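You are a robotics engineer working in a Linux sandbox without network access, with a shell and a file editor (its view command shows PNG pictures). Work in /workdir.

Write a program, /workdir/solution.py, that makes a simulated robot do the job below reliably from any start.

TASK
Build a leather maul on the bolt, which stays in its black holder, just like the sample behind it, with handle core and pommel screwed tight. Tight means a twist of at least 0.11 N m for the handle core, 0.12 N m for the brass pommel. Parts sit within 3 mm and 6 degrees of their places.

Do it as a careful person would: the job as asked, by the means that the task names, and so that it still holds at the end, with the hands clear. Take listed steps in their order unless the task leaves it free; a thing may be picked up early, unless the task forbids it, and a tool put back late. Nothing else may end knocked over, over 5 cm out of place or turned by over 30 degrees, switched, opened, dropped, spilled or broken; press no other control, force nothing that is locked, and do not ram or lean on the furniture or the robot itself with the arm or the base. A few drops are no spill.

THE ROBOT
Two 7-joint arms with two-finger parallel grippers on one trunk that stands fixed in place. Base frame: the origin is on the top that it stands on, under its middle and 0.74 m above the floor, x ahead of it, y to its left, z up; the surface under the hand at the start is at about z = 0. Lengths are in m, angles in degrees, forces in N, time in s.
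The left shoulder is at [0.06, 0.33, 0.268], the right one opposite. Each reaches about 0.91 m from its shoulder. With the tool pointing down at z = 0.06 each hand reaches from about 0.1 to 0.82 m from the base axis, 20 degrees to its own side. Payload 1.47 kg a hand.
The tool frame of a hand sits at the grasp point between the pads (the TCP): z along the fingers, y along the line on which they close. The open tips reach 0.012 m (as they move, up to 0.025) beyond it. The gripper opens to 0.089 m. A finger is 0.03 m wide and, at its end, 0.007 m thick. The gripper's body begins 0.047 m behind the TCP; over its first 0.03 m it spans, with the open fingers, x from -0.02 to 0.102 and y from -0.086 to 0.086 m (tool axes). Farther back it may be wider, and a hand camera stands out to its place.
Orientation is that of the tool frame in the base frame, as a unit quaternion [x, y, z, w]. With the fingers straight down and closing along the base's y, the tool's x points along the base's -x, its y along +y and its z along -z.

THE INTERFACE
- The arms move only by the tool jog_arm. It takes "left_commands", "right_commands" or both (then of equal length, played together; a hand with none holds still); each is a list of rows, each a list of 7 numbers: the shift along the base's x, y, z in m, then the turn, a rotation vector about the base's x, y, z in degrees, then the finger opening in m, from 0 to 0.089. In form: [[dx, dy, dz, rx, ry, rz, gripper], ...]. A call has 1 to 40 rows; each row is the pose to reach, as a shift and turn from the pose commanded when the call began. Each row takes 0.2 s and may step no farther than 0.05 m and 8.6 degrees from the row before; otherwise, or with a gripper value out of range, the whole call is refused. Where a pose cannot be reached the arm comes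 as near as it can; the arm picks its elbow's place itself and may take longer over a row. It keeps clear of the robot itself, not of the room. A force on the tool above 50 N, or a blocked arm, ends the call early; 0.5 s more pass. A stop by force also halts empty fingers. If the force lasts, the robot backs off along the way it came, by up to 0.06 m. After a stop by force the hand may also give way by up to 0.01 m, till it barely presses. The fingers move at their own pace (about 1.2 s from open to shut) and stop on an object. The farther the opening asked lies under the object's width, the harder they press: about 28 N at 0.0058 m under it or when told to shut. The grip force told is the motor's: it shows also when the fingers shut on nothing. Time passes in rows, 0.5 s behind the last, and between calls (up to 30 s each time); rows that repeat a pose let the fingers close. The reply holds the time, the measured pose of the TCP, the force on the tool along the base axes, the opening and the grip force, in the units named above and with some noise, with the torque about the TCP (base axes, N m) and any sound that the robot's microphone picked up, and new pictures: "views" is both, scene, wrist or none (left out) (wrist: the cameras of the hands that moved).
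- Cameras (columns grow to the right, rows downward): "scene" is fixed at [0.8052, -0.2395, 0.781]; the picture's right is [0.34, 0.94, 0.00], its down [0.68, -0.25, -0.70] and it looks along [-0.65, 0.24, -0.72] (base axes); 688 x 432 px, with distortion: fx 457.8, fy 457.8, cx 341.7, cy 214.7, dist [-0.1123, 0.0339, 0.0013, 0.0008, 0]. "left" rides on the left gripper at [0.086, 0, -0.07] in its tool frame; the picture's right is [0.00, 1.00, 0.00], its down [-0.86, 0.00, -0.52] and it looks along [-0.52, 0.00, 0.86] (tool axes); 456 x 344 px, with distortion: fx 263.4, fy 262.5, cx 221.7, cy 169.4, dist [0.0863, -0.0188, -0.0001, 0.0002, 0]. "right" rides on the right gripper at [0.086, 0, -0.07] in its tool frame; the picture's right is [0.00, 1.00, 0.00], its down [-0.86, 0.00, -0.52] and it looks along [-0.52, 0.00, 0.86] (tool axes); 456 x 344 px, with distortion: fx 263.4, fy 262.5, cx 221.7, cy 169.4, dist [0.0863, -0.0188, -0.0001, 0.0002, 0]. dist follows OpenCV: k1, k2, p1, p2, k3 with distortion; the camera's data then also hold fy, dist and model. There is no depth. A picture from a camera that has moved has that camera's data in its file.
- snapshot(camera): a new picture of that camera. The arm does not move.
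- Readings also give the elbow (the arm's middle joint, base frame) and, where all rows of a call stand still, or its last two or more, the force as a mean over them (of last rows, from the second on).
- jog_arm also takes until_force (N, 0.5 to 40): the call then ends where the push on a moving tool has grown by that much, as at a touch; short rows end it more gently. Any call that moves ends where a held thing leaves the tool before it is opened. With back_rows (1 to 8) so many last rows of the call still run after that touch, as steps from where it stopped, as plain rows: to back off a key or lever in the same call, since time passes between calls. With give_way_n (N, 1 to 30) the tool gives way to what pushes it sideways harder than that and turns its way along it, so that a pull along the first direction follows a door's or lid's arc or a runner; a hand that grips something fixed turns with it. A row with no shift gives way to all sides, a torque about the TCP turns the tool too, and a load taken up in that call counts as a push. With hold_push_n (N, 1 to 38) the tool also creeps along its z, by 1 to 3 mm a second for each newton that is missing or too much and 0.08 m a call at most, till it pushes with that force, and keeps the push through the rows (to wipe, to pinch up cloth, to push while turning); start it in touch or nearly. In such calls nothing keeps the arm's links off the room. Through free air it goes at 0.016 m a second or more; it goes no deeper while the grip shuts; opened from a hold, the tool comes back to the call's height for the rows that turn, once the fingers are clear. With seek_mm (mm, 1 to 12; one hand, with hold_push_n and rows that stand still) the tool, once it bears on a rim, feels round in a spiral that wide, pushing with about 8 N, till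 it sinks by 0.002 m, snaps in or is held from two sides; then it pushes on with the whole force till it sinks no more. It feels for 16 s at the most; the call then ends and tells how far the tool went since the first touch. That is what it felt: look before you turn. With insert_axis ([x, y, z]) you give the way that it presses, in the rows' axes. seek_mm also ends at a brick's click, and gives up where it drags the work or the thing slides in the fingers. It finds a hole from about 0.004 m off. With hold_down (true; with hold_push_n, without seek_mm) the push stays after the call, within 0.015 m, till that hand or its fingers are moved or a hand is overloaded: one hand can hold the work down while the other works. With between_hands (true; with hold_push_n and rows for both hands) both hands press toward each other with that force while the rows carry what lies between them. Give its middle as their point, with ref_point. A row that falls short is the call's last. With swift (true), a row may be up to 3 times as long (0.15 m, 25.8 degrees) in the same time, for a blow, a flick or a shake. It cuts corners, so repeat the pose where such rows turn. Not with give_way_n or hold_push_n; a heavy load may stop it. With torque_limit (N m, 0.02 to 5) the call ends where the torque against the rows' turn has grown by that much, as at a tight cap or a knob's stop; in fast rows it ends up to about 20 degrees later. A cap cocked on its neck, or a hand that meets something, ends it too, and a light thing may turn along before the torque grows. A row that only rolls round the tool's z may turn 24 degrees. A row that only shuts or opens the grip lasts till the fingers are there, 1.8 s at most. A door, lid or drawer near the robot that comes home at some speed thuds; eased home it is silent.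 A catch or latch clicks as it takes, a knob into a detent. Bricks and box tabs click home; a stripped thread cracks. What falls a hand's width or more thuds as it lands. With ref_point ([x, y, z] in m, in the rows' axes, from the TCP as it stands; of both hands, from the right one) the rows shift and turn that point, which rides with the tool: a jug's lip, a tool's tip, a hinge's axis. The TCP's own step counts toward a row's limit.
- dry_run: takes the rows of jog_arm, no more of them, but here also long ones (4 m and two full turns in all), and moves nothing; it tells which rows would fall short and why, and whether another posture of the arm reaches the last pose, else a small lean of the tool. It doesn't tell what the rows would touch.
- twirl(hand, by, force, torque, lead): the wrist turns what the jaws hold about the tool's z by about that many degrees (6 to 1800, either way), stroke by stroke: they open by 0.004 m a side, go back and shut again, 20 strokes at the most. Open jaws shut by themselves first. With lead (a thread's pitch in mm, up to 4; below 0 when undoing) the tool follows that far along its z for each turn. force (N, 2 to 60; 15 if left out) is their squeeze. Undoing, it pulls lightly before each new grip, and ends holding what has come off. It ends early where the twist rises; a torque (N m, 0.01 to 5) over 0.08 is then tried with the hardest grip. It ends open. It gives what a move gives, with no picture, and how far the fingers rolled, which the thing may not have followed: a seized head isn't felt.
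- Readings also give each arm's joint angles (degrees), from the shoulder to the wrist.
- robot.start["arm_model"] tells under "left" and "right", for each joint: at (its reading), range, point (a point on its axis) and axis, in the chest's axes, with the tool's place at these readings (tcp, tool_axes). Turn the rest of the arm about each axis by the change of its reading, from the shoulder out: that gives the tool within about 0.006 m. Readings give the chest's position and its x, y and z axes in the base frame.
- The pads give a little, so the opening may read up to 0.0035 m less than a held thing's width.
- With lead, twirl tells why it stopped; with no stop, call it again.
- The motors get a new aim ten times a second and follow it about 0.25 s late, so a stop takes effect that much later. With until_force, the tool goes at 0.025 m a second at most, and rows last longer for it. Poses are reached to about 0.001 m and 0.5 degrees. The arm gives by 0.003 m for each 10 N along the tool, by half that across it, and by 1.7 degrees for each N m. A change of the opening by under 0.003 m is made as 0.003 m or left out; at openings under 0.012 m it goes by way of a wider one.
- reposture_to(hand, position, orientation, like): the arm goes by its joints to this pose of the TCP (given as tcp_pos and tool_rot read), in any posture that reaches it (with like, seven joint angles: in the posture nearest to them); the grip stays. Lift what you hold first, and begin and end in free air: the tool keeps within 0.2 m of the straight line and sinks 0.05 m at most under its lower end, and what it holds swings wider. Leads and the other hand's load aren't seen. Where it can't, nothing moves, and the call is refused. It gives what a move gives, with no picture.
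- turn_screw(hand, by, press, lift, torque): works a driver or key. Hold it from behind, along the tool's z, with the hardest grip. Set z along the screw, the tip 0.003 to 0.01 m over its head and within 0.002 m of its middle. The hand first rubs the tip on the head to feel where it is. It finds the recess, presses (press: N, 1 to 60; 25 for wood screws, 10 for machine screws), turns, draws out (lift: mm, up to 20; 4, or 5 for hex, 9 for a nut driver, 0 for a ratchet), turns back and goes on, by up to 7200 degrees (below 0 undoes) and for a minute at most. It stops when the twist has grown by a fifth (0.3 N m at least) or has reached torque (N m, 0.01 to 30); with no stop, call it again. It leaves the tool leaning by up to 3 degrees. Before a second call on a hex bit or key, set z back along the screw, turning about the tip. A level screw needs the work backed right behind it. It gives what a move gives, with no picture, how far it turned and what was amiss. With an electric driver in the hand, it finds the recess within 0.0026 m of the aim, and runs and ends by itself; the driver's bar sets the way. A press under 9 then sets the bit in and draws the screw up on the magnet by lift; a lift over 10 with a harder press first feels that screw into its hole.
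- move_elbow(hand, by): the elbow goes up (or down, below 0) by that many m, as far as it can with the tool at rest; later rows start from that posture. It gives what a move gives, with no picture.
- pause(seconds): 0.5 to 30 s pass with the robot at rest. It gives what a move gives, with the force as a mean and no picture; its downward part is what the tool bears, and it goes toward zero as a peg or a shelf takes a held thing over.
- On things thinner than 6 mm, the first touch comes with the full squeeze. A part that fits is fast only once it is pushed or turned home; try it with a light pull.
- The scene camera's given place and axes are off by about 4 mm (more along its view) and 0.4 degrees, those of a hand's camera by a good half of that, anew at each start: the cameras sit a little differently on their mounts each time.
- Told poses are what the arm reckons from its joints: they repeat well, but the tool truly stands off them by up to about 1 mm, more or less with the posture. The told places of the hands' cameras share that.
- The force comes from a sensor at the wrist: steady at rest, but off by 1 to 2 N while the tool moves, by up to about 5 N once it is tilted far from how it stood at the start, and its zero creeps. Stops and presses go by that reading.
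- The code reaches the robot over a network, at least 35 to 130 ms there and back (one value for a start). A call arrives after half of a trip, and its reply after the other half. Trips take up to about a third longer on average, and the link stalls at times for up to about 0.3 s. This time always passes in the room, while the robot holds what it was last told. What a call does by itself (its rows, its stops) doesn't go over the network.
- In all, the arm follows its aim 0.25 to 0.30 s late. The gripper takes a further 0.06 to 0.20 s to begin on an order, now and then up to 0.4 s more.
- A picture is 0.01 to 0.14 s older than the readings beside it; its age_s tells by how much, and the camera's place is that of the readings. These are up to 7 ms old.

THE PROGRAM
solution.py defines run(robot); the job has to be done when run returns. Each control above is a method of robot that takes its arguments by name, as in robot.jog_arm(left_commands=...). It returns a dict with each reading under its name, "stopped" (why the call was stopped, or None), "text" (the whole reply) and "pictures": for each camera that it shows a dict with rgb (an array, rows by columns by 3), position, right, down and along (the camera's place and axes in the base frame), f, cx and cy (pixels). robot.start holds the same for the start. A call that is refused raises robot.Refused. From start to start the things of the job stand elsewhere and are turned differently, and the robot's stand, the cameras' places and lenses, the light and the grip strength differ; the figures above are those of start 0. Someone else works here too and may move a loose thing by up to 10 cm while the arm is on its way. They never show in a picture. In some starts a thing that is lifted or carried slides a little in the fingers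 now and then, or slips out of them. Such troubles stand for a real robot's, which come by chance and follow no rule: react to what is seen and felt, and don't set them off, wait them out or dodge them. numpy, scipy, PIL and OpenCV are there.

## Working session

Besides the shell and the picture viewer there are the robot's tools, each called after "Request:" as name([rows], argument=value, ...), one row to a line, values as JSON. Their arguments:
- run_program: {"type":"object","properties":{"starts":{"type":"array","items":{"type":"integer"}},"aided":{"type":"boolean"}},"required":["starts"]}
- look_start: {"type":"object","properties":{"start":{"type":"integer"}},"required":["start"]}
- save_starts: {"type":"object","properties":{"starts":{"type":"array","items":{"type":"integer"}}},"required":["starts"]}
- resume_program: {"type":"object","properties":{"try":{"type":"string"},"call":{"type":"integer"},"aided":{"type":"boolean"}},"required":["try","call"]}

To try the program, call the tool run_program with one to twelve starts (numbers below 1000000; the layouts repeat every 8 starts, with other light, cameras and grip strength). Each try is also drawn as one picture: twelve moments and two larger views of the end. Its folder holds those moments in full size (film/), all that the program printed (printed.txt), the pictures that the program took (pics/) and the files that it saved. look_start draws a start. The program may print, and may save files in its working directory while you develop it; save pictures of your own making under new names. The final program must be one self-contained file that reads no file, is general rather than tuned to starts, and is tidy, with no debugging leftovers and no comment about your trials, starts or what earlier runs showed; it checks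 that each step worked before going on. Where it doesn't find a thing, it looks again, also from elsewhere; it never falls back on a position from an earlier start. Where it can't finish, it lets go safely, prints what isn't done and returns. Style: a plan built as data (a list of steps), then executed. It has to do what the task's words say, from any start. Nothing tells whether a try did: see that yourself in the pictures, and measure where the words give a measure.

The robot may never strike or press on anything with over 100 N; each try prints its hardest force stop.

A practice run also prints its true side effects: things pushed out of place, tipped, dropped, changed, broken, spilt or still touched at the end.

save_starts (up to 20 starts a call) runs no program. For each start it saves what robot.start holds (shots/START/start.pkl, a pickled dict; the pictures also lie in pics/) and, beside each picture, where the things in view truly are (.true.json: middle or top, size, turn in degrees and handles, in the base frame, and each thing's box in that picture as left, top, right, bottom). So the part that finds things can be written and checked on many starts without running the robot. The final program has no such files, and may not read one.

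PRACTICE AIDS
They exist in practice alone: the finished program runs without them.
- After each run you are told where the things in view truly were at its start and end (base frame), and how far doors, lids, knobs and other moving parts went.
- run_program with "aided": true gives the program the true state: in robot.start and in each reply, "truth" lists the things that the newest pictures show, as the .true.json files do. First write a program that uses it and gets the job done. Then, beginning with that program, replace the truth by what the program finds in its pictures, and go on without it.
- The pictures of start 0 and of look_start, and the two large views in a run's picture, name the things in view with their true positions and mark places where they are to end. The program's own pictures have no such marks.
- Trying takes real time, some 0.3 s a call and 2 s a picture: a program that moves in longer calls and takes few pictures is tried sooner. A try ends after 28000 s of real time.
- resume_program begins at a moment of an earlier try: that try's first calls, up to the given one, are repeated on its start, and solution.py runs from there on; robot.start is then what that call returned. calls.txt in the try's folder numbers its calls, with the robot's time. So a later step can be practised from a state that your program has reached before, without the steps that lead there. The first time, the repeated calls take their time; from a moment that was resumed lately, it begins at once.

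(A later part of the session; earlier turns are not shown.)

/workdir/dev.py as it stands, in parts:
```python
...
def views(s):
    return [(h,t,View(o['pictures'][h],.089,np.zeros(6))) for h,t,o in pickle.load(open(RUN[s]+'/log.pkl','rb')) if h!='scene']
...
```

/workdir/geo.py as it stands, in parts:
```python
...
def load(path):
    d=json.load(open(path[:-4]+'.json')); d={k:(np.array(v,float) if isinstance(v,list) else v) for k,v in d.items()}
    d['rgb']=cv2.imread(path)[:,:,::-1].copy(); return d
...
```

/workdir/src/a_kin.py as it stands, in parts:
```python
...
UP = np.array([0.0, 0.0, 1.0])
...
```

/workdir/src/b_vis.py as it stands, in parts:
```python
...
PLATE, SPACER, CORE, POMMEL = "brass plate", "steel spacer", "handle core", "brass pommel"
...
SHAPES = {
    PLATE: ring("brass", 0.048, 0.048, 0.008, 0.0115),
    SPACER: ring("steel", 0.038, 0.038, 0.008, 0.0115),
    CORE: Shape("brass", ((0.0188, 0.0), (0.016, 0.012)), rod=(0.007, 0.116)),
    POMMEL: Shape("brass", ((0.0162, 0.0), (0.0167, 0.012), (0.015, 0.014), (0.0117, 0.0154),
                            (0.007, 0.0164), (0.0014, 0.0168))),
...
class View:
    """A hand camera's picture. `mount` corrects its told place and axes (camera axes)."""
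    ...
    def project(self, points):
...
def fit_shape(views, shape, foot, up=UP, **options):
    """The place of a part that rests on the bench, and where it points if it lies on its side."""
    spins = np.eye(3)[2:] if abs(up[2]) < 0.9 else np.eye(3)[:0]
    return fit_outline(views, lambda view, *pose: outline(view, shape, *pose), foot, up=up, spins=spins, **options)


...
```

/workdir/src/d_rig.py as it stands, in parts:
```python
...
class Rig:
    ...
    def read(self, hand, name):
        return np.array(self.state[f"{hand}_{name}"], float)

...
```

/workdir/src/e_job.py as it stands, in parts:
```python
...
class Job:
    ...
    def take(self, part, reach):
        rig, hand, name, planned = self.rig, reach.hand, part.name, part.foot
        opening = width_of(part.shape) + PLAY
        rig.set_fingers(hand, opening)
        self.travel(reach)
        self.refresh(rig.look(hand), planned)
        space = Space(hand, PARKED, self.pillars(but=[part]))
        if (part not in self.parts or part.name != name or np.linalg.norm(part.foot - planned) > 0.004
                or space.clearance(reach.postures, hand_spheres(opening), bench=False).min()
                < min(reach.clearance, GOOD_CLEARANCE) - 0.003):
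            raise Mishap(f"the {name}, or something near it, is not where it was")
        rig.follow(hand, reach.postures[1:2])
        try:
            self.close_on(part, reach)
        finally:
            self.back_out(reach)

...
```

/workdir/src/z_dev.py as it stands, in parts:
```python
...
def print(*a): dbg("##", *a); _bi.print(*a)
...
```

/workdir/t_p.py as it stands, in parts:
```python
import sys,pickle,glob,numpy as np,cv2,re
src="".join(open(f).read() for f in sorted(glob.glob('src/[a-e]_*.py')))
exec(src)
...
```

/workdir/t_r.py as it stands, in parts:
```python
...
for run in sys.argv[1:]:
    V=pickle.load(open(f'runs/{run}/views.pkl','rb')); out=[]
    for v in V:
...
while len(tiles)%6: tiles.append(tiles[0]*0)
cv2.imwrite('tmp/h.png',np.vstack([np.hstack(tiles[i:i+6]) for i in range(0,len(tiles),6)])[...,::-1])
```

```bash
cd /workdir; for s in 1 2 3 4 5 6 7; do echo "-- $s"; sed -n '/LAID/,$p' runs/030_start$s/dbg.txt | grep -E "^(=====|##|  found|  grasp|  spot|end)|heard" | cut -c1-150; done
```

```text
-- 1
===== LAID after call 105
===== search 54 mm rawhide disc after call 105 real 437
  found [('54 mm rawhide disc', [426.0, 163.0, 14.0], [0.0, 0.0, -1.0])]
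  grasp 54 mm rawhide disc [425.7 162.8] right tilt -30 clear 20 [23 58 32 73  0 67 65]
  spot [ 260. -180.    0.] tilt 51.869897645844034 standing 150 clear 20
===== search 54 mm rawhide disc after call 132 real 555
  found [('54 mm rawhide disc', [260.0, -187.0, 27.0], [-0.99, -0.07, -0.14])]
  grasp 54 mm rawhide disc [ 259.8 -186.8] left tilt -30 clear 20 [107  35 -32 114 -22  35 -77]
  spot [ 260. -190.    0.] tilt 48.0 standing 68 clear 20
     > heard: thud | stopped (left hand): the held thing left the tool; the commanded pose is now the measured one
## the left arm was stopped (left hand): the held thing left the tool; the commanded pose is now the measured one; trying again
## the 54 mm rawhide disc has slipped out of the fingers; trying again
===== search 54 mm rawhide disc after call 155 real 676
  found [('54 mm rawhide disc', [193.0, -186.0, 14.0], [0.0, 0.0, -1.0])]
  grasp 54 mm rawhide disc [ 193.3 -185.8] right tilt -30 clear 20 [121  -6 -81 157   0  53  11]
  spot [ 260. -180.    0.] tilt 51.869897645844034 standing 150 clear 20
===== search 54 mm rawhide disc after call 187 real 797
  found [('54 mm rawhide disc', [255.0, -178.0, 27.0], [-0.31, -0.94, -0.14])]
  grasp 54 mm rawhide disc [ 254.5 -178.4] left tilt -30 clear 20 [ 91  52 -22  75   0  80 -35]
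  spot [ 260. -210.    0.] tilt 48.0 standing 68 clear 20
===== search 54 mm rawhide disc after call 220 real 940
  found [('54 mm rawhide disc', [259.0, -209.0, 0.0], [0.0, 0.0, 1.0])]
  grasp 54 mm rawhide disc [ 258.7 -209.1] left tilt 0 clear 20 [ 70  36   0 103   0  42  55]
## fetched
  spot [ 260. -210.    0.] tilt 0.0 standing 0 clear 20
end real 1047
-- 2
===== LAID after call 111
===== search brass pommel after call 111 real 395
  found [('brass pommel', [379.0, -210.0, 16.0], [0.93, -0.38, 0.04])]
  grasp brass pommel [ 378.9 -209.8] right tilt -30 clear 20 [-32  24  42 131   0  57  33]
  spot [ 400. -220.    0.] tilt 58.0 standing 58 clear 20
  grasp brass pommel [ 400. -220.] left tilt 0 clear 20 [58 48  0 80  0 52 -2]
## fetched
  spot [ 400. -220.    0.] tilt 0.0 standing 0 clear 20
end real 569
-- 3
===== LAID after call 83
===== search red washer after call 83 real 296
  found [('red washer', [259.0, 170.0, 16.0], [0.56, 0.83, 0.0]), ('red washer', [294.0, 286.0, 0.0], [0.0, 0.0, 1.0])]
  grasp red washer [259.2 169.8] left tilt -30 clear 20 [ 88 -28 -82 167   0  30  67]
  spot [280. 190.   0.] tilt 60.0 standing 60 clear 16
  grasp red washer [280. 190.] right tilt 0 clear 20 [ 67  34   0 106   0  41   2]
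## fetched
  spot [280. 190.   0.] tilt 0.0 standing 0 clear 20
end real 453
-- 4
===== LAID after call 130
===== search brass pommel after call 130 real 539
  found [('brass pommel', [417.0, -192.0, 17.0], [0.0, 0.0, -1.0])]
  grasp brass pommel [ 416.7 -191.7] right tilt -30 clear 20 [106  32 -67 144   0  31 -75]
  spot [ 400. -160.    0.] tilt 62.38594403038881 standing 150 clear 11
===== search brass pommel after call 189 real 1149
  found [('brass pommel', [399.0, -159.0, 16.0], [0.16, -0.99, 0.04])]
  grasp brass pommel [ 399.4 -159.1] right tilt -30 clear 20 [ 114  -32 -108  151    0   21   85]
  spot [ 400. -200.    0.] tilt 58.0 standing 58 clear 20
  grasp brass pommel [ 400. -200.] left tilt 0 clear 20 [57 45  0 86  0 49  2]
## fetched
  spot [ 400. -200.    0.] tilt 0.0 standing 0 clear 20
end real 1477
-- 5
===== LAID after call 103
===== search brass pommel after call 103 real 366
  found [('brass pommel', [413.0, -96.0, 0.0], [0.0, 0.0, 1.0])]
  grasp brass pommel [413.2 -96.1] right tilt 0 clear 20 [ 34  14   0 139   0  28  44]
## the brass pommel is no longer where it was; trying again
===== search brass pommel after call 114 real 450
  found [('brass pommel', [413.0, -96.0, 0.0], [0.0, 0.0, 1.0])]
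  grasp brass pommel [413.  -96.3] left tilt 0 clear 20 [ 50  32   0 108   0  39   0]
## the brass pommel, or something near it, is not where it was; trying again
  grasp brass pommel [410.5 -92. ] left tilt 0 clear 19 [ 50  31   0 110   0  39   0]
## the brass pommel is no longer where it was; trying again
===== search brass pommel after call 137 real 553
  found [('brass pommel', [413.0, -95.0, 0.0], [0.0, 0.0, 1.0])]
  grasp brass pommel [413.2 -94.9] left tilt 0 clear 20 [ 75  35 -26 108  23  42  55]
## the brass pommel, or something near it, is not where it was; trying again
  grasp brass pommel [409.5 -96.9] left tilt 0 clear 20 [ 75  35 -26 108  23  42  56]
## the brass pommel is no longer where it was; trying again
===== search brass pommel after call 153 real 661
  found [('brass pommel', [413.0, -95.0, 17.0], [0.0, 0.0, -1.0])]
  grasp brass pommel [412.7 -94.9] left tilt -30 clear 19 [26 53 24 76  0 78 40]
  spot [ 390. -100.    0.] tilt 62.38594403038881 standing 150 clear 11
===== search brass pommel after call 185 real 881
  found [('brass pommel', [382.0, -96.0, 16.0], [0.49, 0.87, 0.04])]
  grasp brass pommel [382.4 -96.2] right tilt -30 clear 20 [ 60  30 -20 112   0  67 -20]
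  spot [ 390. -100.    0.] tilt 58.0 standing 58 clear 20
  grasp brass pommel [ 390. -100.] left tilt 0 clear 20 [ 52  30   0 111   0  38  -3]
## fetched
  spot [ 390. -100.    0.] tilt 0.0 standing 0 clear 20
end real 1079
-- 6
===== LAID after call 96
  spot [390. -20.   0.] tilt -40.0 standing -40 clear 7
  grasp 42 mm rawhide disc [390. -20.] right tilt 0 clear 20 [ 76  21 -31 132  21  32 -47]
## fetched
  spot [400. -10.   0.] tilt 0.0 standing 0 clear 20
end real 463
-- 7
```

```bash
cd /workdir && cat > t_f.py <<'P'
import sys,pickle,glob,numpy as np,cv2
src="".join(open(f).read() for f in sorted(glob.glob('src/[a-e]_*.py')))
exec(src)
np.set_printoptions(precision=1,suppress=True,linewidth=200)
tiles=[]; sh=SHAPES[POMMEL]
for run in sorted(glob.glob('runs/030_start[245]')+glob.glob('runs/02[47]_*')):
    V=pickle.load(open(f'{run}/views.pkl','rb')); out=[]
    for v in V:
        if v['by']!='close_on' or abs(v['gap']-0.0454)>0.0022 or (len(v['built'])<19 and '030' not in run): continue
        P=[f for n,f in v['parts'] if n==POMMEL]
        if not P or np.linalg.norm((P[0]-v['pos'])[:2])>0.09: continue
        view=View(v['pic'],v['gap'],v['mount'],v['wood']); f=P[0]*[1,1,0]
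        a=fit_shape([view],sh,f,reaches=(6,4,2,1.5)); b=fit_shape([view],sh,f+sh.height*UP,-UP,reaches=(6,4,2,1.5))
        out.append('%d:%.2f(%.0f)/%.2f(%.0f)'%(v['n'],a.score,1000*np.linalg.norm((a.foot-f)[:2]),b.score,1000*np.linalg.norm((b.foot-f)[:2])))
        if ('030' in run or a.score<0.5) and len(tiles)<24:
            c=view.project(f+0.008*UP).round().astype(int); im=v['pic']['rgb'][max(c[1]-45,0):c[1]+45,c[0]-45:c[0]+45]
            t=cv2.resize(im,(200,200),interpolation=cv2.INTER_CUBIC); cv2.putText(t,run[-2:]+':'+str(v['n']),(3,16),0,0.55,(255,0,0),2); tiles.append(t)
    print(run[5:],*out)
while len(tiles)%6: tiles.append(tiles[0]*0)
cv2.imwrite('tmp/h.png',np.vstack([np.hstack(tiles[i:i+6]) for i in range(0,len(tiles),6)])[...,::-1])
P
python3 t_f.py
```

```text
024_start24 499:0.68(0)/0.30(4) 517:0.62(0)/0.32(3)
024_start25 595:0.65(0)/0.29(3)
024_start26 570:0.49(1)/0.28(6) 589:0.29(0)/0.30(4) 603:0.40(0)/0.24(4)
024_start27
024_start28 499:0.71(1)/0.33(6) 516:0.61(0)/0.26(3)
024_start29 525:0.43(0)/0.34(6) 542:0.49(0)/0.19(3)
024_start30 547:0.37(2)/0.29(4)
024_start31 557:0.44(0)/0.39(5) 574:0.50(1)/0.35(3) 596:0.36(1)/0.38(4) 616:0.25(0)/0.24(3) 635:0.46(1)/0.32(2)
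027_start32 494:0.61(0)/0.41(5) 513:0.60(0)/0.35(3)
027_start33 551:0.65(0)/0.32(3)
027_start34 520:0.71(1)/0.33(3) 538:0.66(0)/0.31(2)
027_start35 605:0.53(1)/0.29(1) 631:0.44(1)/0.25(3)
027_start36 505:0.40(1)/0.22(2) 522:0.45(0)/0.25(3)
027_start37 518:0.59(1)/0.31(5) 535:0.62(1)/0.26(2)
027_start38 500:0.46(1)/0.34(4)
027_start39 516:0.48(0)/0.35(5) 533:0.59(1)/0.38(3)
030_start2 60:0.54(1)/0.30(5) 79:0.58(0)/0.30(3) 96:0.46(0)/0.34(8) 121:0.14(10)/0.31(4) 147:0.75(1)/0.36(4)
030_start4 50:0.32(1)/0.31(5) 73:0.74(1)/0.24(4) 92:0.71(0)/0.25(2) 115:0.60(1)/0.19(10) 175:0.34(11)/0.53(3) 211:0.27(10)/0.15(5) 234:0.67(1)/0.39(3)
030_start5 53:0.68(1)/0.38(5) 71:0.61(1)/0.29(2) 89:0.53(1)/0.34(6) 112:0.31(5)/0.46(2) 135:0.29(1)/0.58(2) 151:0.31(0)/0.47(3) 171:0.31(10)/0.54(3) 201:0.36(6)/0.27(7) 227:0.65(2)/0.41(4)
```

View /workdir/tmp/h.png

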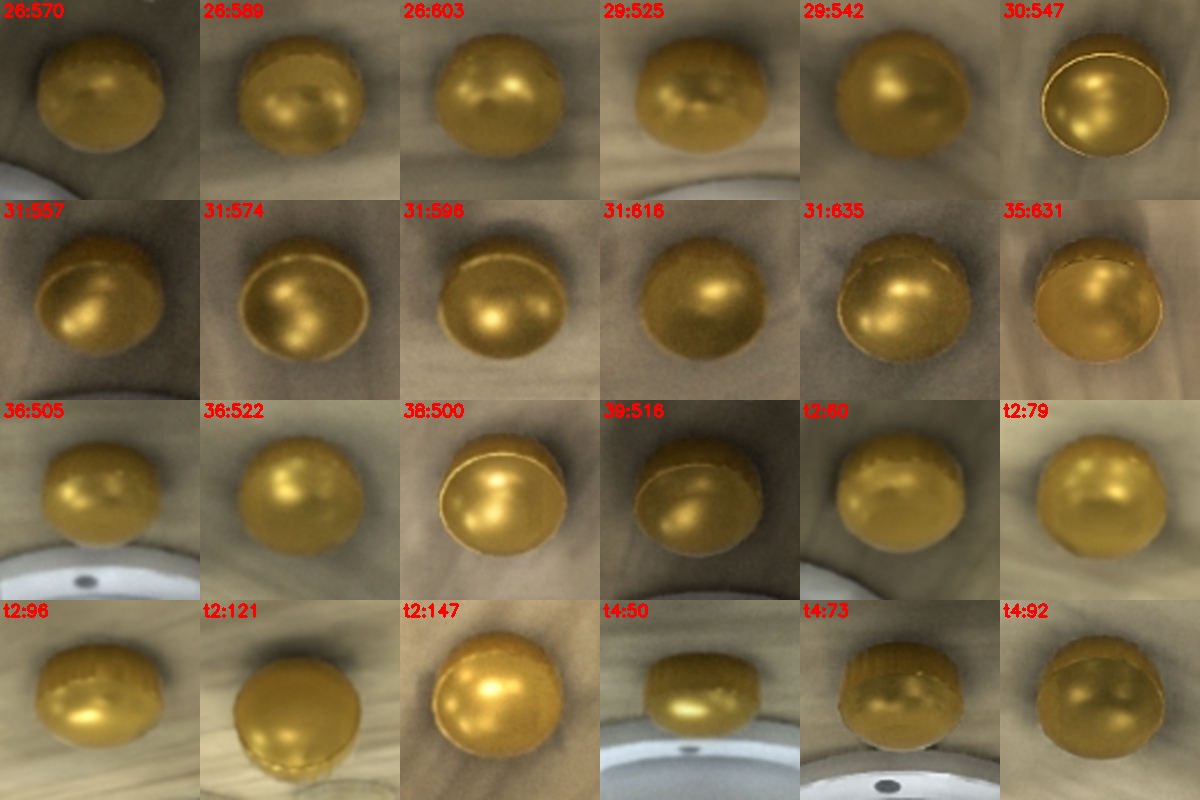

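```bash
cd /workdir && ls && cat build.sh && wc -l src/* && cat src/e_job.py
```

```text
__pycache__
arm.py
base.py
build.sh
dev.py
exp.sh
fake.py
geo.py
kin.py
mont.py
ov.py
pics
runs
shots
solution.py
src
start0
sumry.py
t_c.py
t_col.py
t_col2.py
t_det.py
t_e.py
t_f.py
t_g.py
t_h.py
t_k.py
t_kin.py
t_meas.py
t_p.py
t_r.py
t_r2.py
t_s.py
t_s2.py
t_s3.py
t_s4.py
t_sh.py
t_sh2.py
t_sh3.py
t_t.py
t_v.py
t_w.py
tmp
tp.sh
#!/bin/bash
# build.sh final | dev [extra files]
cd /workdir
if [ "$1" = final ]; then cat src/[a-e]_*.py > solution.py; else shift; cat src/[a-e]_*.py src/z_dev.py "$@" > solution.py; fi
python3 -m py_compile solution.py && wc -l solution.py
  306 src/a_kin.py
  301 src/b_vis.py
  254 src/c_find.py
  278 src/d_rig.py
  539 src/e_job.py
   45 src/x_survey.py
   96 src/z_dev.py
 1819 total


# --------------------------------------------------------------------------------------------
# The job
# --------------------------------------------------------------------------------------------

LOOKOUTS = ((0.44, 0.20, 0.27), (0.28, 0.17, 0.24), (0.20, -0.20, 0.26))   # y to the hand's own side
SEARCH_POSTS = [(x, y, 0.26) for x in (0.19, 0.33, 0.48) for y in (-0.27, -0.09, 0.09, 0.27)]
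UNSEEN_BENCH = [(0.23, 0.0, 0.5, 0.14)]
UNSEEN_SAMPLE = [(0.03, y, 0.065, 0.27) for y in (-0.135, 0.135)]
BEHIND_HOLDER = ((-0.08, 0.20), (-0.30, 0.30))
FREE_BENCH = ((0.15, 0.405), (-0.22, 0.225))
HOVER = 0.045
MOST_SLIDE = 2   # pixels
TRIES = 10
THREAD_ENTRY = {CORE: 0.004, POMMEL: 0.003}   # how deep a part slips over its thread before that bites
SEATED_TWIST = 0.08
AIMED_SPARE, LEAST_SPARE = 0.07, 0.03   # twist beyond what is needed
FEWEST_TURNS, MOST_TURNS = 2.5, 6.0
# Grips for tightening: tilt, share of the pads, yaws, and how far the hand bears down against a cone's lift.
TOP_GRIP, SIDE_GRIP = (0, 0.5, YAWS, 0.0), (80, 0.7, np.arange(125.0, 240.0, 5.0), 0.004)


class Job:
    """What is known of the bench and of the maul so far, and the steps that work on them."""

    def __init__(self, robot):
        self.rig = Rig(robot)
        self.rng = np.random.default_rng(0)
        self.parts, self.built, self.washers = [], [], []
        self.bolt, self.sample, self.hold = {}, None, None
        self.surveyed = False
        self.course, self.shunned = None, []

    # What stands in the way

    def stack_top(self):
        return SEAT + sum(SHAPES[name].height for name in self.built)

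    def rod_top(self):
        return CORE_FOOT + CORE_TOP if CORE in self.built else BOLT_TOP

    def wanted(self, name):
        """How many such parts should still be lying on the bench."""
        return [*HEAD, CORE, *self.washers, POMMEL].count(name) - self.built.count(name)

    def fixtures(self):
        pillars = [] if self.surveyed else list(UNSEEN_BENCH)
        if self.sample is None:
            pillars += UNSEEN_SAMPLE
        else:
            x, y = self.sample[:2]
            pillars += stand_pillars(self.sample) + [(x, y, 0.030, 0.07), (x, y, 0.024, 0.11), (x, y, 0.018, 0.25)]
            pillars += [(x + 0.040, y + along, 0.007, 0.032) for along in np.linspace(-0.045, 0.045, 10)]
        if self.bolt:
            foot = np.mean(list(self.bolt.values()), axis=0) * [1, 1, 0] + SEAT * UP
            pillars += stand_pillars(foot) + [(*foot[:2], 0.007, self.rod_top())]
            for name in self.built:
                pillars.append(part_pillars(SHAPES[name], foot)[0])
                foot = foot + SHAPES[name].height * UP
        return pillars

    def pillars(self, but=()):
        return self.fixtures() + [pillar for part in self.parts if part not in but
                                  for pillar in part_pillars(part.shape, part.foot, part.up)]

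    def hidden(self, view, foot):
        """Whether something tall stands between the camera and the foot."""
        pillars = self.pillars(but=[part for part in self.parts if part.near(foot)]) + TRUNK_PILLARS
        tall = np.array([pillar for pillar in pillars if pillar[3] > 0.022 and pillar not in UNSEEN_BENCH])
        line = np.linspace(foot + 0.01 * UP, view.pos, 60)
        return pillar_gaps(line, np.full(len(line), 0.002), tall).min() < 0

    # Going about

    def tool_spheres(self, hand):
        spheres = hand_spheres(self.rig.gap(hand))
        return np.vstack([spheres, self.hold.spheres()]) if self.hold and self.hold.hand == hand else spheres

    def go(self, hand, goal):
        space = Space(hand, self.rig.joints(other_hand(hand)), self.pillars())
        path = find_path(space, self.rig.joints(hand), goal, self.tool_spheres(hand), self.rng, direct=not self.shunned)
        if path is None:
            raise Blocked(f"no free way was found for the {hand} arm")
        self.rig.follow(hand, path)

    def parked(self, hand):
        return np.linalg.norm(self.rig.pos(hand) - forward(hand, PARKED)[0][0]) < 0.01

    def travel(self, reach):
        """Take a hand to the top of its way down, with the other arm out of the way."""
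        self.course = reach
        if not self.parked(other_hand(reach.hand)):
            self.go(other_hand(reach.hand), PARKED)
        self.go(reach.hand, reach.postures[2])

    def back_out(self, reach):
        """Take a hand up again the way that it came down."""
        self.rig.move(reach.hand, forward(reach.hand, reach.postures[1])[0][0], reach.axes, pace=0.012)
        self.rig.follow(reach.hand, reach.postures[2:])

    def reach(self, hand, place, offset, tilt, lifts, tool_spheres, but=(), roll=None, **options):
        space, now = Space(hand, PARKED, self.pillars(but)), self.rig.joints(hand)
        now[6] = now[6] if roll is None else roll
        return best_reach(space, now, self.shunned, np.asarray(place, float), offset, tilt, lifts, tool_spheres, **options)

    def look_from(self, hand, place, yaw=0.0, tilt=0.0):
        """A picture with the tool at the place, or None if it can't go there."""
        reach = self.reach(hand, place, np.zeros(3), tilt, (0.0, 0.0), self.tool_spheres(hand),
                           yaws=[yaw], enough=0.03)
        if reach is None:
            return None
        self.travel(reach)
        return self.rig.look(hand)

    # Finding things

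    def survey(self):
        sightings = [sighting for hand in HANDS for sighting in self.survey_with(hand)]
        self.parts = [part for part in merge(sightings) if part.weight > 0.55]
        self.surveyed = True

    def survey_with(self, hand):
        side = np.array([1.0, -MIRROR[hand][1], 1.0])
        views = [view for place in LOOKOUTS if (view := self.look_from(hand, place * side))]
        if self.sample is None:
            self.read_sample(hand, views)
        holder = find_holder(views)
        if holder is None:
            raise Mishap("the holder was not seen")
        close = [view for yaw in (80.0, 0.0, -80.0)
                 if (view := self.look_from(hand, holder + [0.02, 0.0, 0.20], yaw))]
        sightings = [s for view in views + close for s in sight_parts(view) if not self.hidden(view, s.foot)]
        rings = [[s for s in part.sightings if s.name == part.name] for part in merge(sightings)
                 if part.shape.bore]
        marks = [[(s.view, s.foot) for s in seen] for seen in rings if len(seen) > 1]
        self.rig.mount[hand] = calibrate(marks)
        top = find_bolt(close, holder).foot
        tips = [(view, fit_outline([view], bolt_outline, top).foot) for view in close]
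        marks = [[(s.view, fit_shape([s.view], SHAPES[s.name], s.foot, reaches=(4, 2, 1.5)).foot) for s in seen]
                 for seen in rings if len(seen) > 1]
        self.rig.mount[hand] = calibrate(marks + [tips])
        bolt = find_bolt(close, holder)
        if bolt.score < 0.45:
            raise Mishap("the bolt was not seen")
        self.bolt[hand] = bolt.foot
        for s in sightings:
            s.view.remount(self.rig.mount[hand])
            s.foot = fit_shape([s.view], SHAPES[s.name], s.foot, reaches=(4, 2, 1.5)).foot
        return sightings

    def read_sample(self, hand, earlier):
        for y in (0.13, -0.13, 0.0, 0.22, -0.22):
            view = self.look_from(hand, (0.24, y, 0.27), tilt=-25.0)
            foot = view and find_maul(view, BEHIND_HOLDER, SAMPLE_GRIP_FOOT)
            if foot is not None:
                self.sample = fit_outline([view, *earlier], grip_outline, foot, (5, 3, 2, 1.5)).foot
                self.washers = read_grip(view, foot)
                return
        raise Mishap("the sample was not seen")

    def refresh(self, view, place, span=0.13):
        """Bring what is known of the parts near a place up to date with a picture."""
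        area = [(max(middle - span, low), min(middle + span, high)) for middle, (low, high) in zip(place, BENCH)]
        seen = [s for s in sight_parts(view, area) if not self.hidden(view, s.foot)]
        for part in list(self.parts):
            match = next((s for s in seen if np.linalg.norm(s.foot - part.foot) < 0.008), None)
            if part.fallen:
                seen = [s for s in seen if not part.near(s.foot)]
            elif match:
                seen.remove(match)
                part.add(match)
            elif not self.hidden(view, part.foot) and bare(view, part.foot):
                self.parts.remove(part)
        for sighting in seen:
            if sighting.score > 0.5:
                self.note(Part(sighting.name, sighting.foot, sightings=[sighting]))

    def note(self, part):
        self.parts = [part] + [other for other in self.parts if not other.near(part.foot)]

    def named(self, name):
        return [part for part in self.parts if part.name == name]

    def search(self, name):
        """Look over the bench for a missing part, which may have fallen over."""
        views, guesses = [], []
        for hand in sorted(HANDS, key=self.parked):
            here = self.rig.pos(hand)
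            for post in sorted(SEARCH_POSTS, key=lambda post: np.linalg.norm(post - here)):
                if view := self.look_from(hand, post):
                    views.append(view)
                    self.refresh(view, (0.2, 0.0), 0.5)
                    guesses += sight_fallen(view, name, np.array(self.fixtures() + TRUNK_PILLARS))
                    self.note_fallen(guesses, views)
                    if len(views) > 1 and len(self.named(name)) >= self.wanted(name):
                        return

    def note_fallen(self, guesses, views):
        """Take the best guess that two pictures bear out better than they do any known part at its place."""
        fits = []
        for guess in guesses:
            showing = [view for view in views if not self.hidden(view, guess.foot)
                       and view.sample(outline(view, guess.shape, guess.foot, guess.up)[0])[1].mean() > 0.8]
            if len(showing) > 1 and (fit := guess.fit(showing)).score > 0.55 and all(
                    part.fit(showing).score < fit.score for part in self.parts if part.near(fit.foot)):
                fits.append(fit)
        if fits:
            best = max(fits, key=lambda fit: fit.score)
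            self.note(Part(guesses[0].name, best.foot, best.up))

    def choose(self, name):
        """The parts of that name, or only a fallen one; the bench is searched if one is missing."""
        if len(self.named(name)) < self.wanted(name):
            self.search(name)
        if not self.named(name):
            raise Failed(f"no {name} was found")
        return [part for part in self.named(name) if part.fallen] or self.named(name)

    # Taking parts

    def grasps(self, part):
        """The ways to take a part, the best first: tilt, the foot's place in the tool frame, yaws, extra cost."""
        if not part.fallen:
            return [(tilt, hold_offset(part.shape, tilt, share), YAWS,
                     0 if (tilt, share) == GRIPS[0] else 30 + 0.5 * abs(tilt) + 40 * abs(share - 0.5))
                    for tilt, share in GRIPS]
        heading = np.degrees(np.arctan2(part.up[1], part.up[0]))
        poses = [(heading + (180 if tilt > 0 else 0), tilt) for tilt in RIGHTING_TILTS]
        return [(tilt, fallen_offset(part, yaw, tilt), YAWS if part.up[2] < -0.9 else [yaw], 0) for yaw, tilt in poses
                if release_tilts(part.shape, standing_tilt(part.up @ tool_axes(yaw, float(tilt))))]

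    def best_grasp(self, parts, without=()):
        """The cost of the best grasp, its part and the way to it: upright if there is room for that."""
        options = []
        for grasps in zip(*map(self.grasps, parts)):
            for part, (tilt, offset, yaws, extra) in zip(parts, grasps):
                lifts = (0.03, 0.085) if part.shape.rod and not part.fallen else (0.04, 0.135)
                for hand in HANDS:
                    if reach := self.reach(hand, part.foot, offset, tilt, lifts, hand_spheres(width_of(part.shape) + PLAY),
                                           but=(part, *without), yaws=yaws):
                        options.append((reach.cost + extra, part, reach))
            if any(reach.clearance >= GOOD_CLEARANCE for _, _, reach in options):
                break
        return min(options, key=lambda option: option[0], default=(np.inf, None, None))

    def plan_grasp(self, parts):
        """One of the parts and the way to it, or a neighbour that is better put aside first."""
        cost, part, reach = self.best_grasp(parts)
        if reach is None or reach.clearance < GOOD_CLEARANCE:
            for neighbour in self.parts:
                near = [p for p in parts if np.linalg.norm(p.foot - neighbour.foot) < neighbour.shape.height + 0.06]
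                if near and neighbour not in parts and self.best_grasp(near, [neighbour])[0] < cost - 50:
                    other = self.best_grasp([neighbour])
                    if other[0] < cost:
                        return other[1:]
        if reach is None:
            raise Failed(f"the {parts[0].name} is out of reach")
        return part, reach

    def take(self, part, reach):
        rig, hand, name, planned = self.rig, reach.hand, part.name, part.foot
        opening = width_of(part.shape) + PLAY
        rig.set_fingers(hand, opening)
        self.travel(reach)
        self.refresh(rig.look(hand), planned)
        space = Space(hand, PARKED, self.pillars(but=[part]))
        if (part not in self.parts or part.name != name or np.linalg.norm(part.foot - planned) > 0.004
                or space.clearance(reach.postures, hand_spheres(opening), bench=False).min()
                < min(reach.clearance, GOOD_CLEARANCE) - 0.003):
            raise Mishap(f"the {name}, or something near it, is not where it was")
        rig.follow(hand, reach.postures[1:2])
        try:
            self.close_on(part, reach)
        finally:
            self.back_out(reach)

    def close_on(self, part, reach):
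        rig, hand, shape = self.rig, reach.hand, part.shape
        fit = part.fit([rig.look(hand)], reaches=(6, 4, 2, 1.5))
        if fit.score < 0.35 or np.linalg.norm(fit.foot - part.foot) > 0.005:
            self.parts.remove(part)
            raise Blocked(f"the {part.name} is no longer where it was")
        part.foot = fit.foot
        pos = fit.foot - reach.axes @ reach.offset
        if rig.move(hand, pos + reach.back(0.024), reach.axes, until_force=6) or rig.move(
                hand, pos, reach.axes, pace=0.003, until_force=6):
            raise Blocked(f"the fingers met something beside the {part.name}")
        if np.linalg.norm(rig.pos(hand) - pos) > 0.002:
            raise Blocked(f"the hand fell short of the {part.name}")
        rig.set_fingers(hand, width_of(shape) - SQUEEZE)
        if not self.between_fingers(hand, shape):
            rig.set_fingers(hand, width_of(shape) + PLAY)
            raise Mishap(f"the fingers did not close on the {part.name}")
        self.parts.remove(part)
        view = rig.look(hand)
        foot, up = np.array([fit.foot - view.tcp, fit.up]) @ view.tool_axes * [1, 0, 1]
        self.hold = Hold(hand, part.name, foot, unit(up), None if part.fallen else view)

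    def between_fingers(self, hand, shape):
        return -0.0055 < self.rig.gap(hand) - width_of(shape) < 0.0015

    def check_hold(self):
        hold = self.hold
        if hold and not self.between_fingers(hold.hand, hold.shape):
            self.let_go()
            raise Mishap(f"the {hold.name} has slipped out of the fingers")

    def let_go(self):
        hold, self.hold = self.hold, None
        self.rig.set_fingers(hold.hand, width_of(hold.shape) + PLAY)

    def free_spot(self):
        """The way to a place on the bench where the held part can be let go."""
        hold = self.hold
        spots = bench_grid(0.0, 0.01, FREE_BENCH).reshape(-1, 3)
        pillars = np.array(self.pillars() + TRUNK_PILLARS)
        room = pillar_gaps(spots, np.full(len(spots), hold.shape.radius), pillars)
        room = np.minimum((room - 0.05 * (pillars[:, 3] > 0.05)).min(axis=1), 0.06)
        merit = room - 0.05 * np.linalg.norm(spots - self.rig.pos(hold.hand), axis=1)
        for tilt in release_tilts(hold.shape, standing_tilt(hold.up)):
            for spot in spots[np.argsort(-merit)[:200:10]]:
                reach = self.reach(hold.hand, spot + hold.foot_height(tilt) * UP, hold.foot, tilt,
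                                   (0.02 + 0.02 * np.cos(np.radians(tilt)), 0.135), hand_spheres(width_of(hold.shape) + PLAY))
                if reach and reach.clearance >= GOOD_CLEARANCE / 2:
                    return spot, reach
        raise Failed(f"there is no room to put the {hold.name} down")

    def set_down(self):
        """Put the held part on the bench, as nearly upright as the hand can turn it."""
        rig, hold = self.rig, self.hold
        spot, reach = self.free_spot()
        self.travel(reach)
        rig.follow(hold.hand, reach.postures[1:2])
        self.check_hold()
        if not rig.move(hold.hand, reach.pos + 0.015 * UP, reach.axes, until_force=5):
            rig.move(hold.hand, reach.pos - 0.001 * UP, pace=0.0015, until_force=3)
        self.let_go()
        if reach.tilt == standing_tilt(hold.up):
            self.note(Part(hold.name, spot))
        self.back_out(reach)

    def fetch(self, name):
        """End with the named part held upright, straight below the hand."""
        self.check_hold()
        for _ in range(TRIES):
            if self.hold and not (self.hold.name == name and self.hold.true):
                self.set_down()
            if self.hold:
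                return
            self.take(*self.plan_grasp(self.choose(name)))
            self.check_hold()
        raise Failed(f"the {name} could not be taken upright")

    # Building

    def over_rod(self, name, roll=None):
        """Bring the named part above the rod; tells the tool's place for a foot at z = 0."""
        self.fetch(name)
        rig, hold = self.rig, self.hold
        place = self.bolt[hold.hand] * [1, 1, 0] + (self.rod_top() + HOVER) * UP
        reach = self.reach(hold.hand, place, hold.foot, 0, (0.0, 0.0), self.tool_spheres(hold.hand), roll=roll)
        if reach is None:
            raise Failed("the bolt is out of reach")
        self.travel(reach)
        self.check_hold()
        if slide_between(hold.seen, rig.look(hold.hand), hold.shape, hold.foot) > MOST_SLIDE:
            hold.seen = None
            raise Mishap(f"the {name} has slid in the fingers")
        base = reach.pos - place[2] * UP
        rig.move(hold.hand, base + (self.rod_top() + 0.012) * UP, reach.axes)
        return base[2]

    def lower(self, hand, height, pace, force):
        """Go straight down, to the height or to a touch; tells how far above the height that is."""
        self.rig.move(hand, self.rig.aim[hand][0] * [1, 1, 0] + height * UP, pace=pace, until_force=force)
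        return self.rig.pos(hand)[2] - height

    def withdraw(self, hand):
        reach = self.hold.foot[2] if self.hold else tip_reach(self.rig.gap(hand))
        self.rig.move(hand, self.rig.aim[hand][0] * [1, 1, 0] + (self.rod_top() + reach + HOVER) * UP)

    def enter(self, hand, height):
        """Go down to the height, feeling for the hole if the held part meets the rod's end."""
        for _ in range(2):
            short = self.lower(hand, height, 0.0015, 4)
            self.check_hold()
            if short < 0.0015:
                return
            self.rig.jog(hand, np.zeros((3, 6)), hold_push_n=8, seek_mm=4)
            if self.rig.pos(hand)[2] < height + 0.0015:
                return
        self.hold.seen = None
        raise Mishap(f"the {self.hold.name} did not go over the rod")

    def thread(self, name):
        """Slide a part down the rod: onto the stack, or as far as the palm allows."""
        level = self.over_rod(name)
        hand, shape = self.hold.hand, self.hold.shape
        shoulder = CORE_FOOT + SHAPES[CORE].rod[1] if CORE in self.built else BOLT_TOP
        lowest = max(level + self.stack_top() - 0.001, self.rod_top() - PALM_DEPTH + 0.005)
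        try:
            self.enter(hand, max(level + shoulder - 0.006, lowest + 0.002))
            if self.lower(hand, lowest, 0.004, 8) > 0.004 and self.between_fingers(hand, shape):
                self.rig.jog(hand, np.zeros((10, 6)), hold_push_n=15)
                if self.rig.pos(hand)[2] > lowest + 0.004:
                    self.hold.seen = None
                    raise Mishap(f"the {name} did not go down to its place")
            self.let_go()
            self.built.append(name)
        finally:
            self.withdraw(hand)

    def thread_band(self, band):
        self.thread(self.washers[band])

    def screw(self, name):
        """Set a part on its thread and run it down to its seat."""
        self.fetch(name)
        rig, hand = self.rig, self.hold.hand
        level = self.over_rod(name, roll=-110 * MIRROR[hand][1])
        try:
            self.enter(hand, level + self.rod_top() - THREAD_ENTRY[name])
            turned = stroke = 200
            rig.jog(hand, rolls(turned, 10), hold_push_n=5, torque_limit=0.1)
            while stroke > 90 and turned < 360 * MOST_TURNS:
                stroke = rig.twirl(hand, 480, SEATED_TWIST)
                turned += stroke
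            if not FEWEST_TURNS < turned / 360 < MOST_TURNS:
                self.unscrew(turned)
                raise Mishap(f"the thread of the {name} did not take")
            self.let_go()
            self.built.append(name)
        finally:
            self.withdraw(hand)

    def tighten(self, name, needed):
        """Twist the topmost part by its brass; for the core from the side, as the fingers slip on its thin rod."""
        rig, brass = self.rig, Shape("brass", SHAPES[name].profile)
        opening = width_of(brass) + 2.5 * PLAY
        tilt, share, yaws, press = SIDE_GRIP if SHAPES[name].rod else TOP_GRIP
        feet = {hand: top * [1, 1, 0] + (self.stack_top() - brass.height + 0.001) * UP for hand, top in self.bolt.items()}
        reaches = [self.reach(hand, foot, hold_offset(brass, tilt, share), tilt, (0.045 * np.cos(np.radians(tilt)), 0.135),
                              hand_spheres(opening), yaws=yaws) for hand, foot in feet.items()]
        reach = min(filter(None, reaches), key=lambda reach: reach.cost, default=None)
        if reach is None:
            raise Failed(f"the {name} is out of reach")
        rig.set_fingers(reach.hand, opening)
        self.travel(reach)
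        rig.follow(reach.hand, reach.postures[1:2])
        try:
            if rig.move(reach.hand, reach.pos, reach.axes, pace=0.004, until_force=6):
                raise Blocked(f"the fingers met something beside the {name}")
            twist = self.wring(reach.hand, brass, feet[reach.hand], press, needed + AIMED_SPARE)
        finally:
            self.back_out(reach)
        if twist < needed + LEAST_SPARE:
            raise Mishap(f"the {name} took a twist of only {twist:.2f} N m")

    def wring(self, hand, shape, middle, press, aim):
        """Grip, swing step by step and let go; tells the hardest twist, less what the open hand reads."""
        rig, opening = self.rig, self.rig.opening[hand]
        twists = [rig.twist(hand, middle)]
        rig.set_fingers(hand, 0.0)
        if self.between_fingers(hand, shape):
            rig.rise(hand, -press)
            while len(twists) < 13 and twists[-1] - twists[0] < aim:
                twists.append(rig.twist(hand, middle, 2.0))
            rig.rise(hand, press)
        rig.set_fingers(hand, opening)
        return np.max(twists - np.linspace(twists[0], rig.twist(hand, middle), len(twists)))

    def unscrew(self, turned):
        """Take the part off its thread again, to be set down and gripped afresh."""
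        rig, hold = self.rig, self.hold
        rig.twirl(hold.hand, -min(turned + 360, 1800), 0.3)
        rig.set_fingers(hold.hand, width_of(hold.shape) - SQUEEZE)
        hold.seen = None
        if rig.move(hold.hand, rig.pos(hold.hand) + 0.008 * UP, pace=0.001, until_force=5):
            self.let_go()
            raise Failed(f"the {hold.name} is stuck on its thread")

    def inspect(self):
        """Look at the finished maul from the side."""
        for hand in sorted(HANDS, key=self.parked):
            x, y, _ = self.bolt[hand]
            view = self.look_from(hand, (x + 0.20, y, 0.27), tilt=-25.0)
            foot = view and find_maul(view, ((x - 0.01, x + 0.01), (y - 0.01, y + 0.01)), GRIP_FOOT)
            if foot is not None and read_grip(view, np.array([x, y, GRIP_FOOT])) == self.washers:
                return
        raise Failed("the maul does not look like the sample")

    # Keeping on

    def attempt(self, action, *arguments):
        """Do a step, trying again after each mishap."""
        self.shunned = []
        for remaining in reversed(range(TRIES)):
            try:
                return action(self, *arguments)
            except Mishap as mishap:
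                if not remaining:
                    raise
                print(f"{mishap}; trying again")
                if isinstance(mishap, Blocked) and self.course:
                    self.shunned.append(self.course)

    def empty_hands(self):
        self.check_hold()
        if self.hold:
            self.set_down()


PLAN = [
    ("find the bolt, the sample and the parts", Job.survey),
    *[(f"put on the {name}", Job.thread, name) for name in HEAD],
    (f"screw on the {CORE}", Job.screw, CORE),
    (f"tighten the {CORE}", Job.tighten, CORE, 0.11),
    *[(f"put on washer {band + 1}", Job.thread_band, band) for band in range(BANDS)],
    (f"screw on the {POMMEL}", Job.screw, POMMEL),
    (f"tighten the {POMMEL}", Job.tighten, POMMEL, 0.12),
    ("compare the maul with the sample", Job.inspect),
]


def run(robot):
    job = Job(robot)
    for index, (_, *step) in enumerate(PLAN):
        try:
            job.attempt(*step)
        except Failed as failure:
            print(f"Stopped because {failure}. Not done: {'; '.join(words for words, *_ in PLAN[index:])}.")
            break
    else:
        print("The maul is built.")
    try:
        job.attempt(Job.empty_hands)
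    except Failed as failure:
        print(f"A part is still held, because {failure}.")
```

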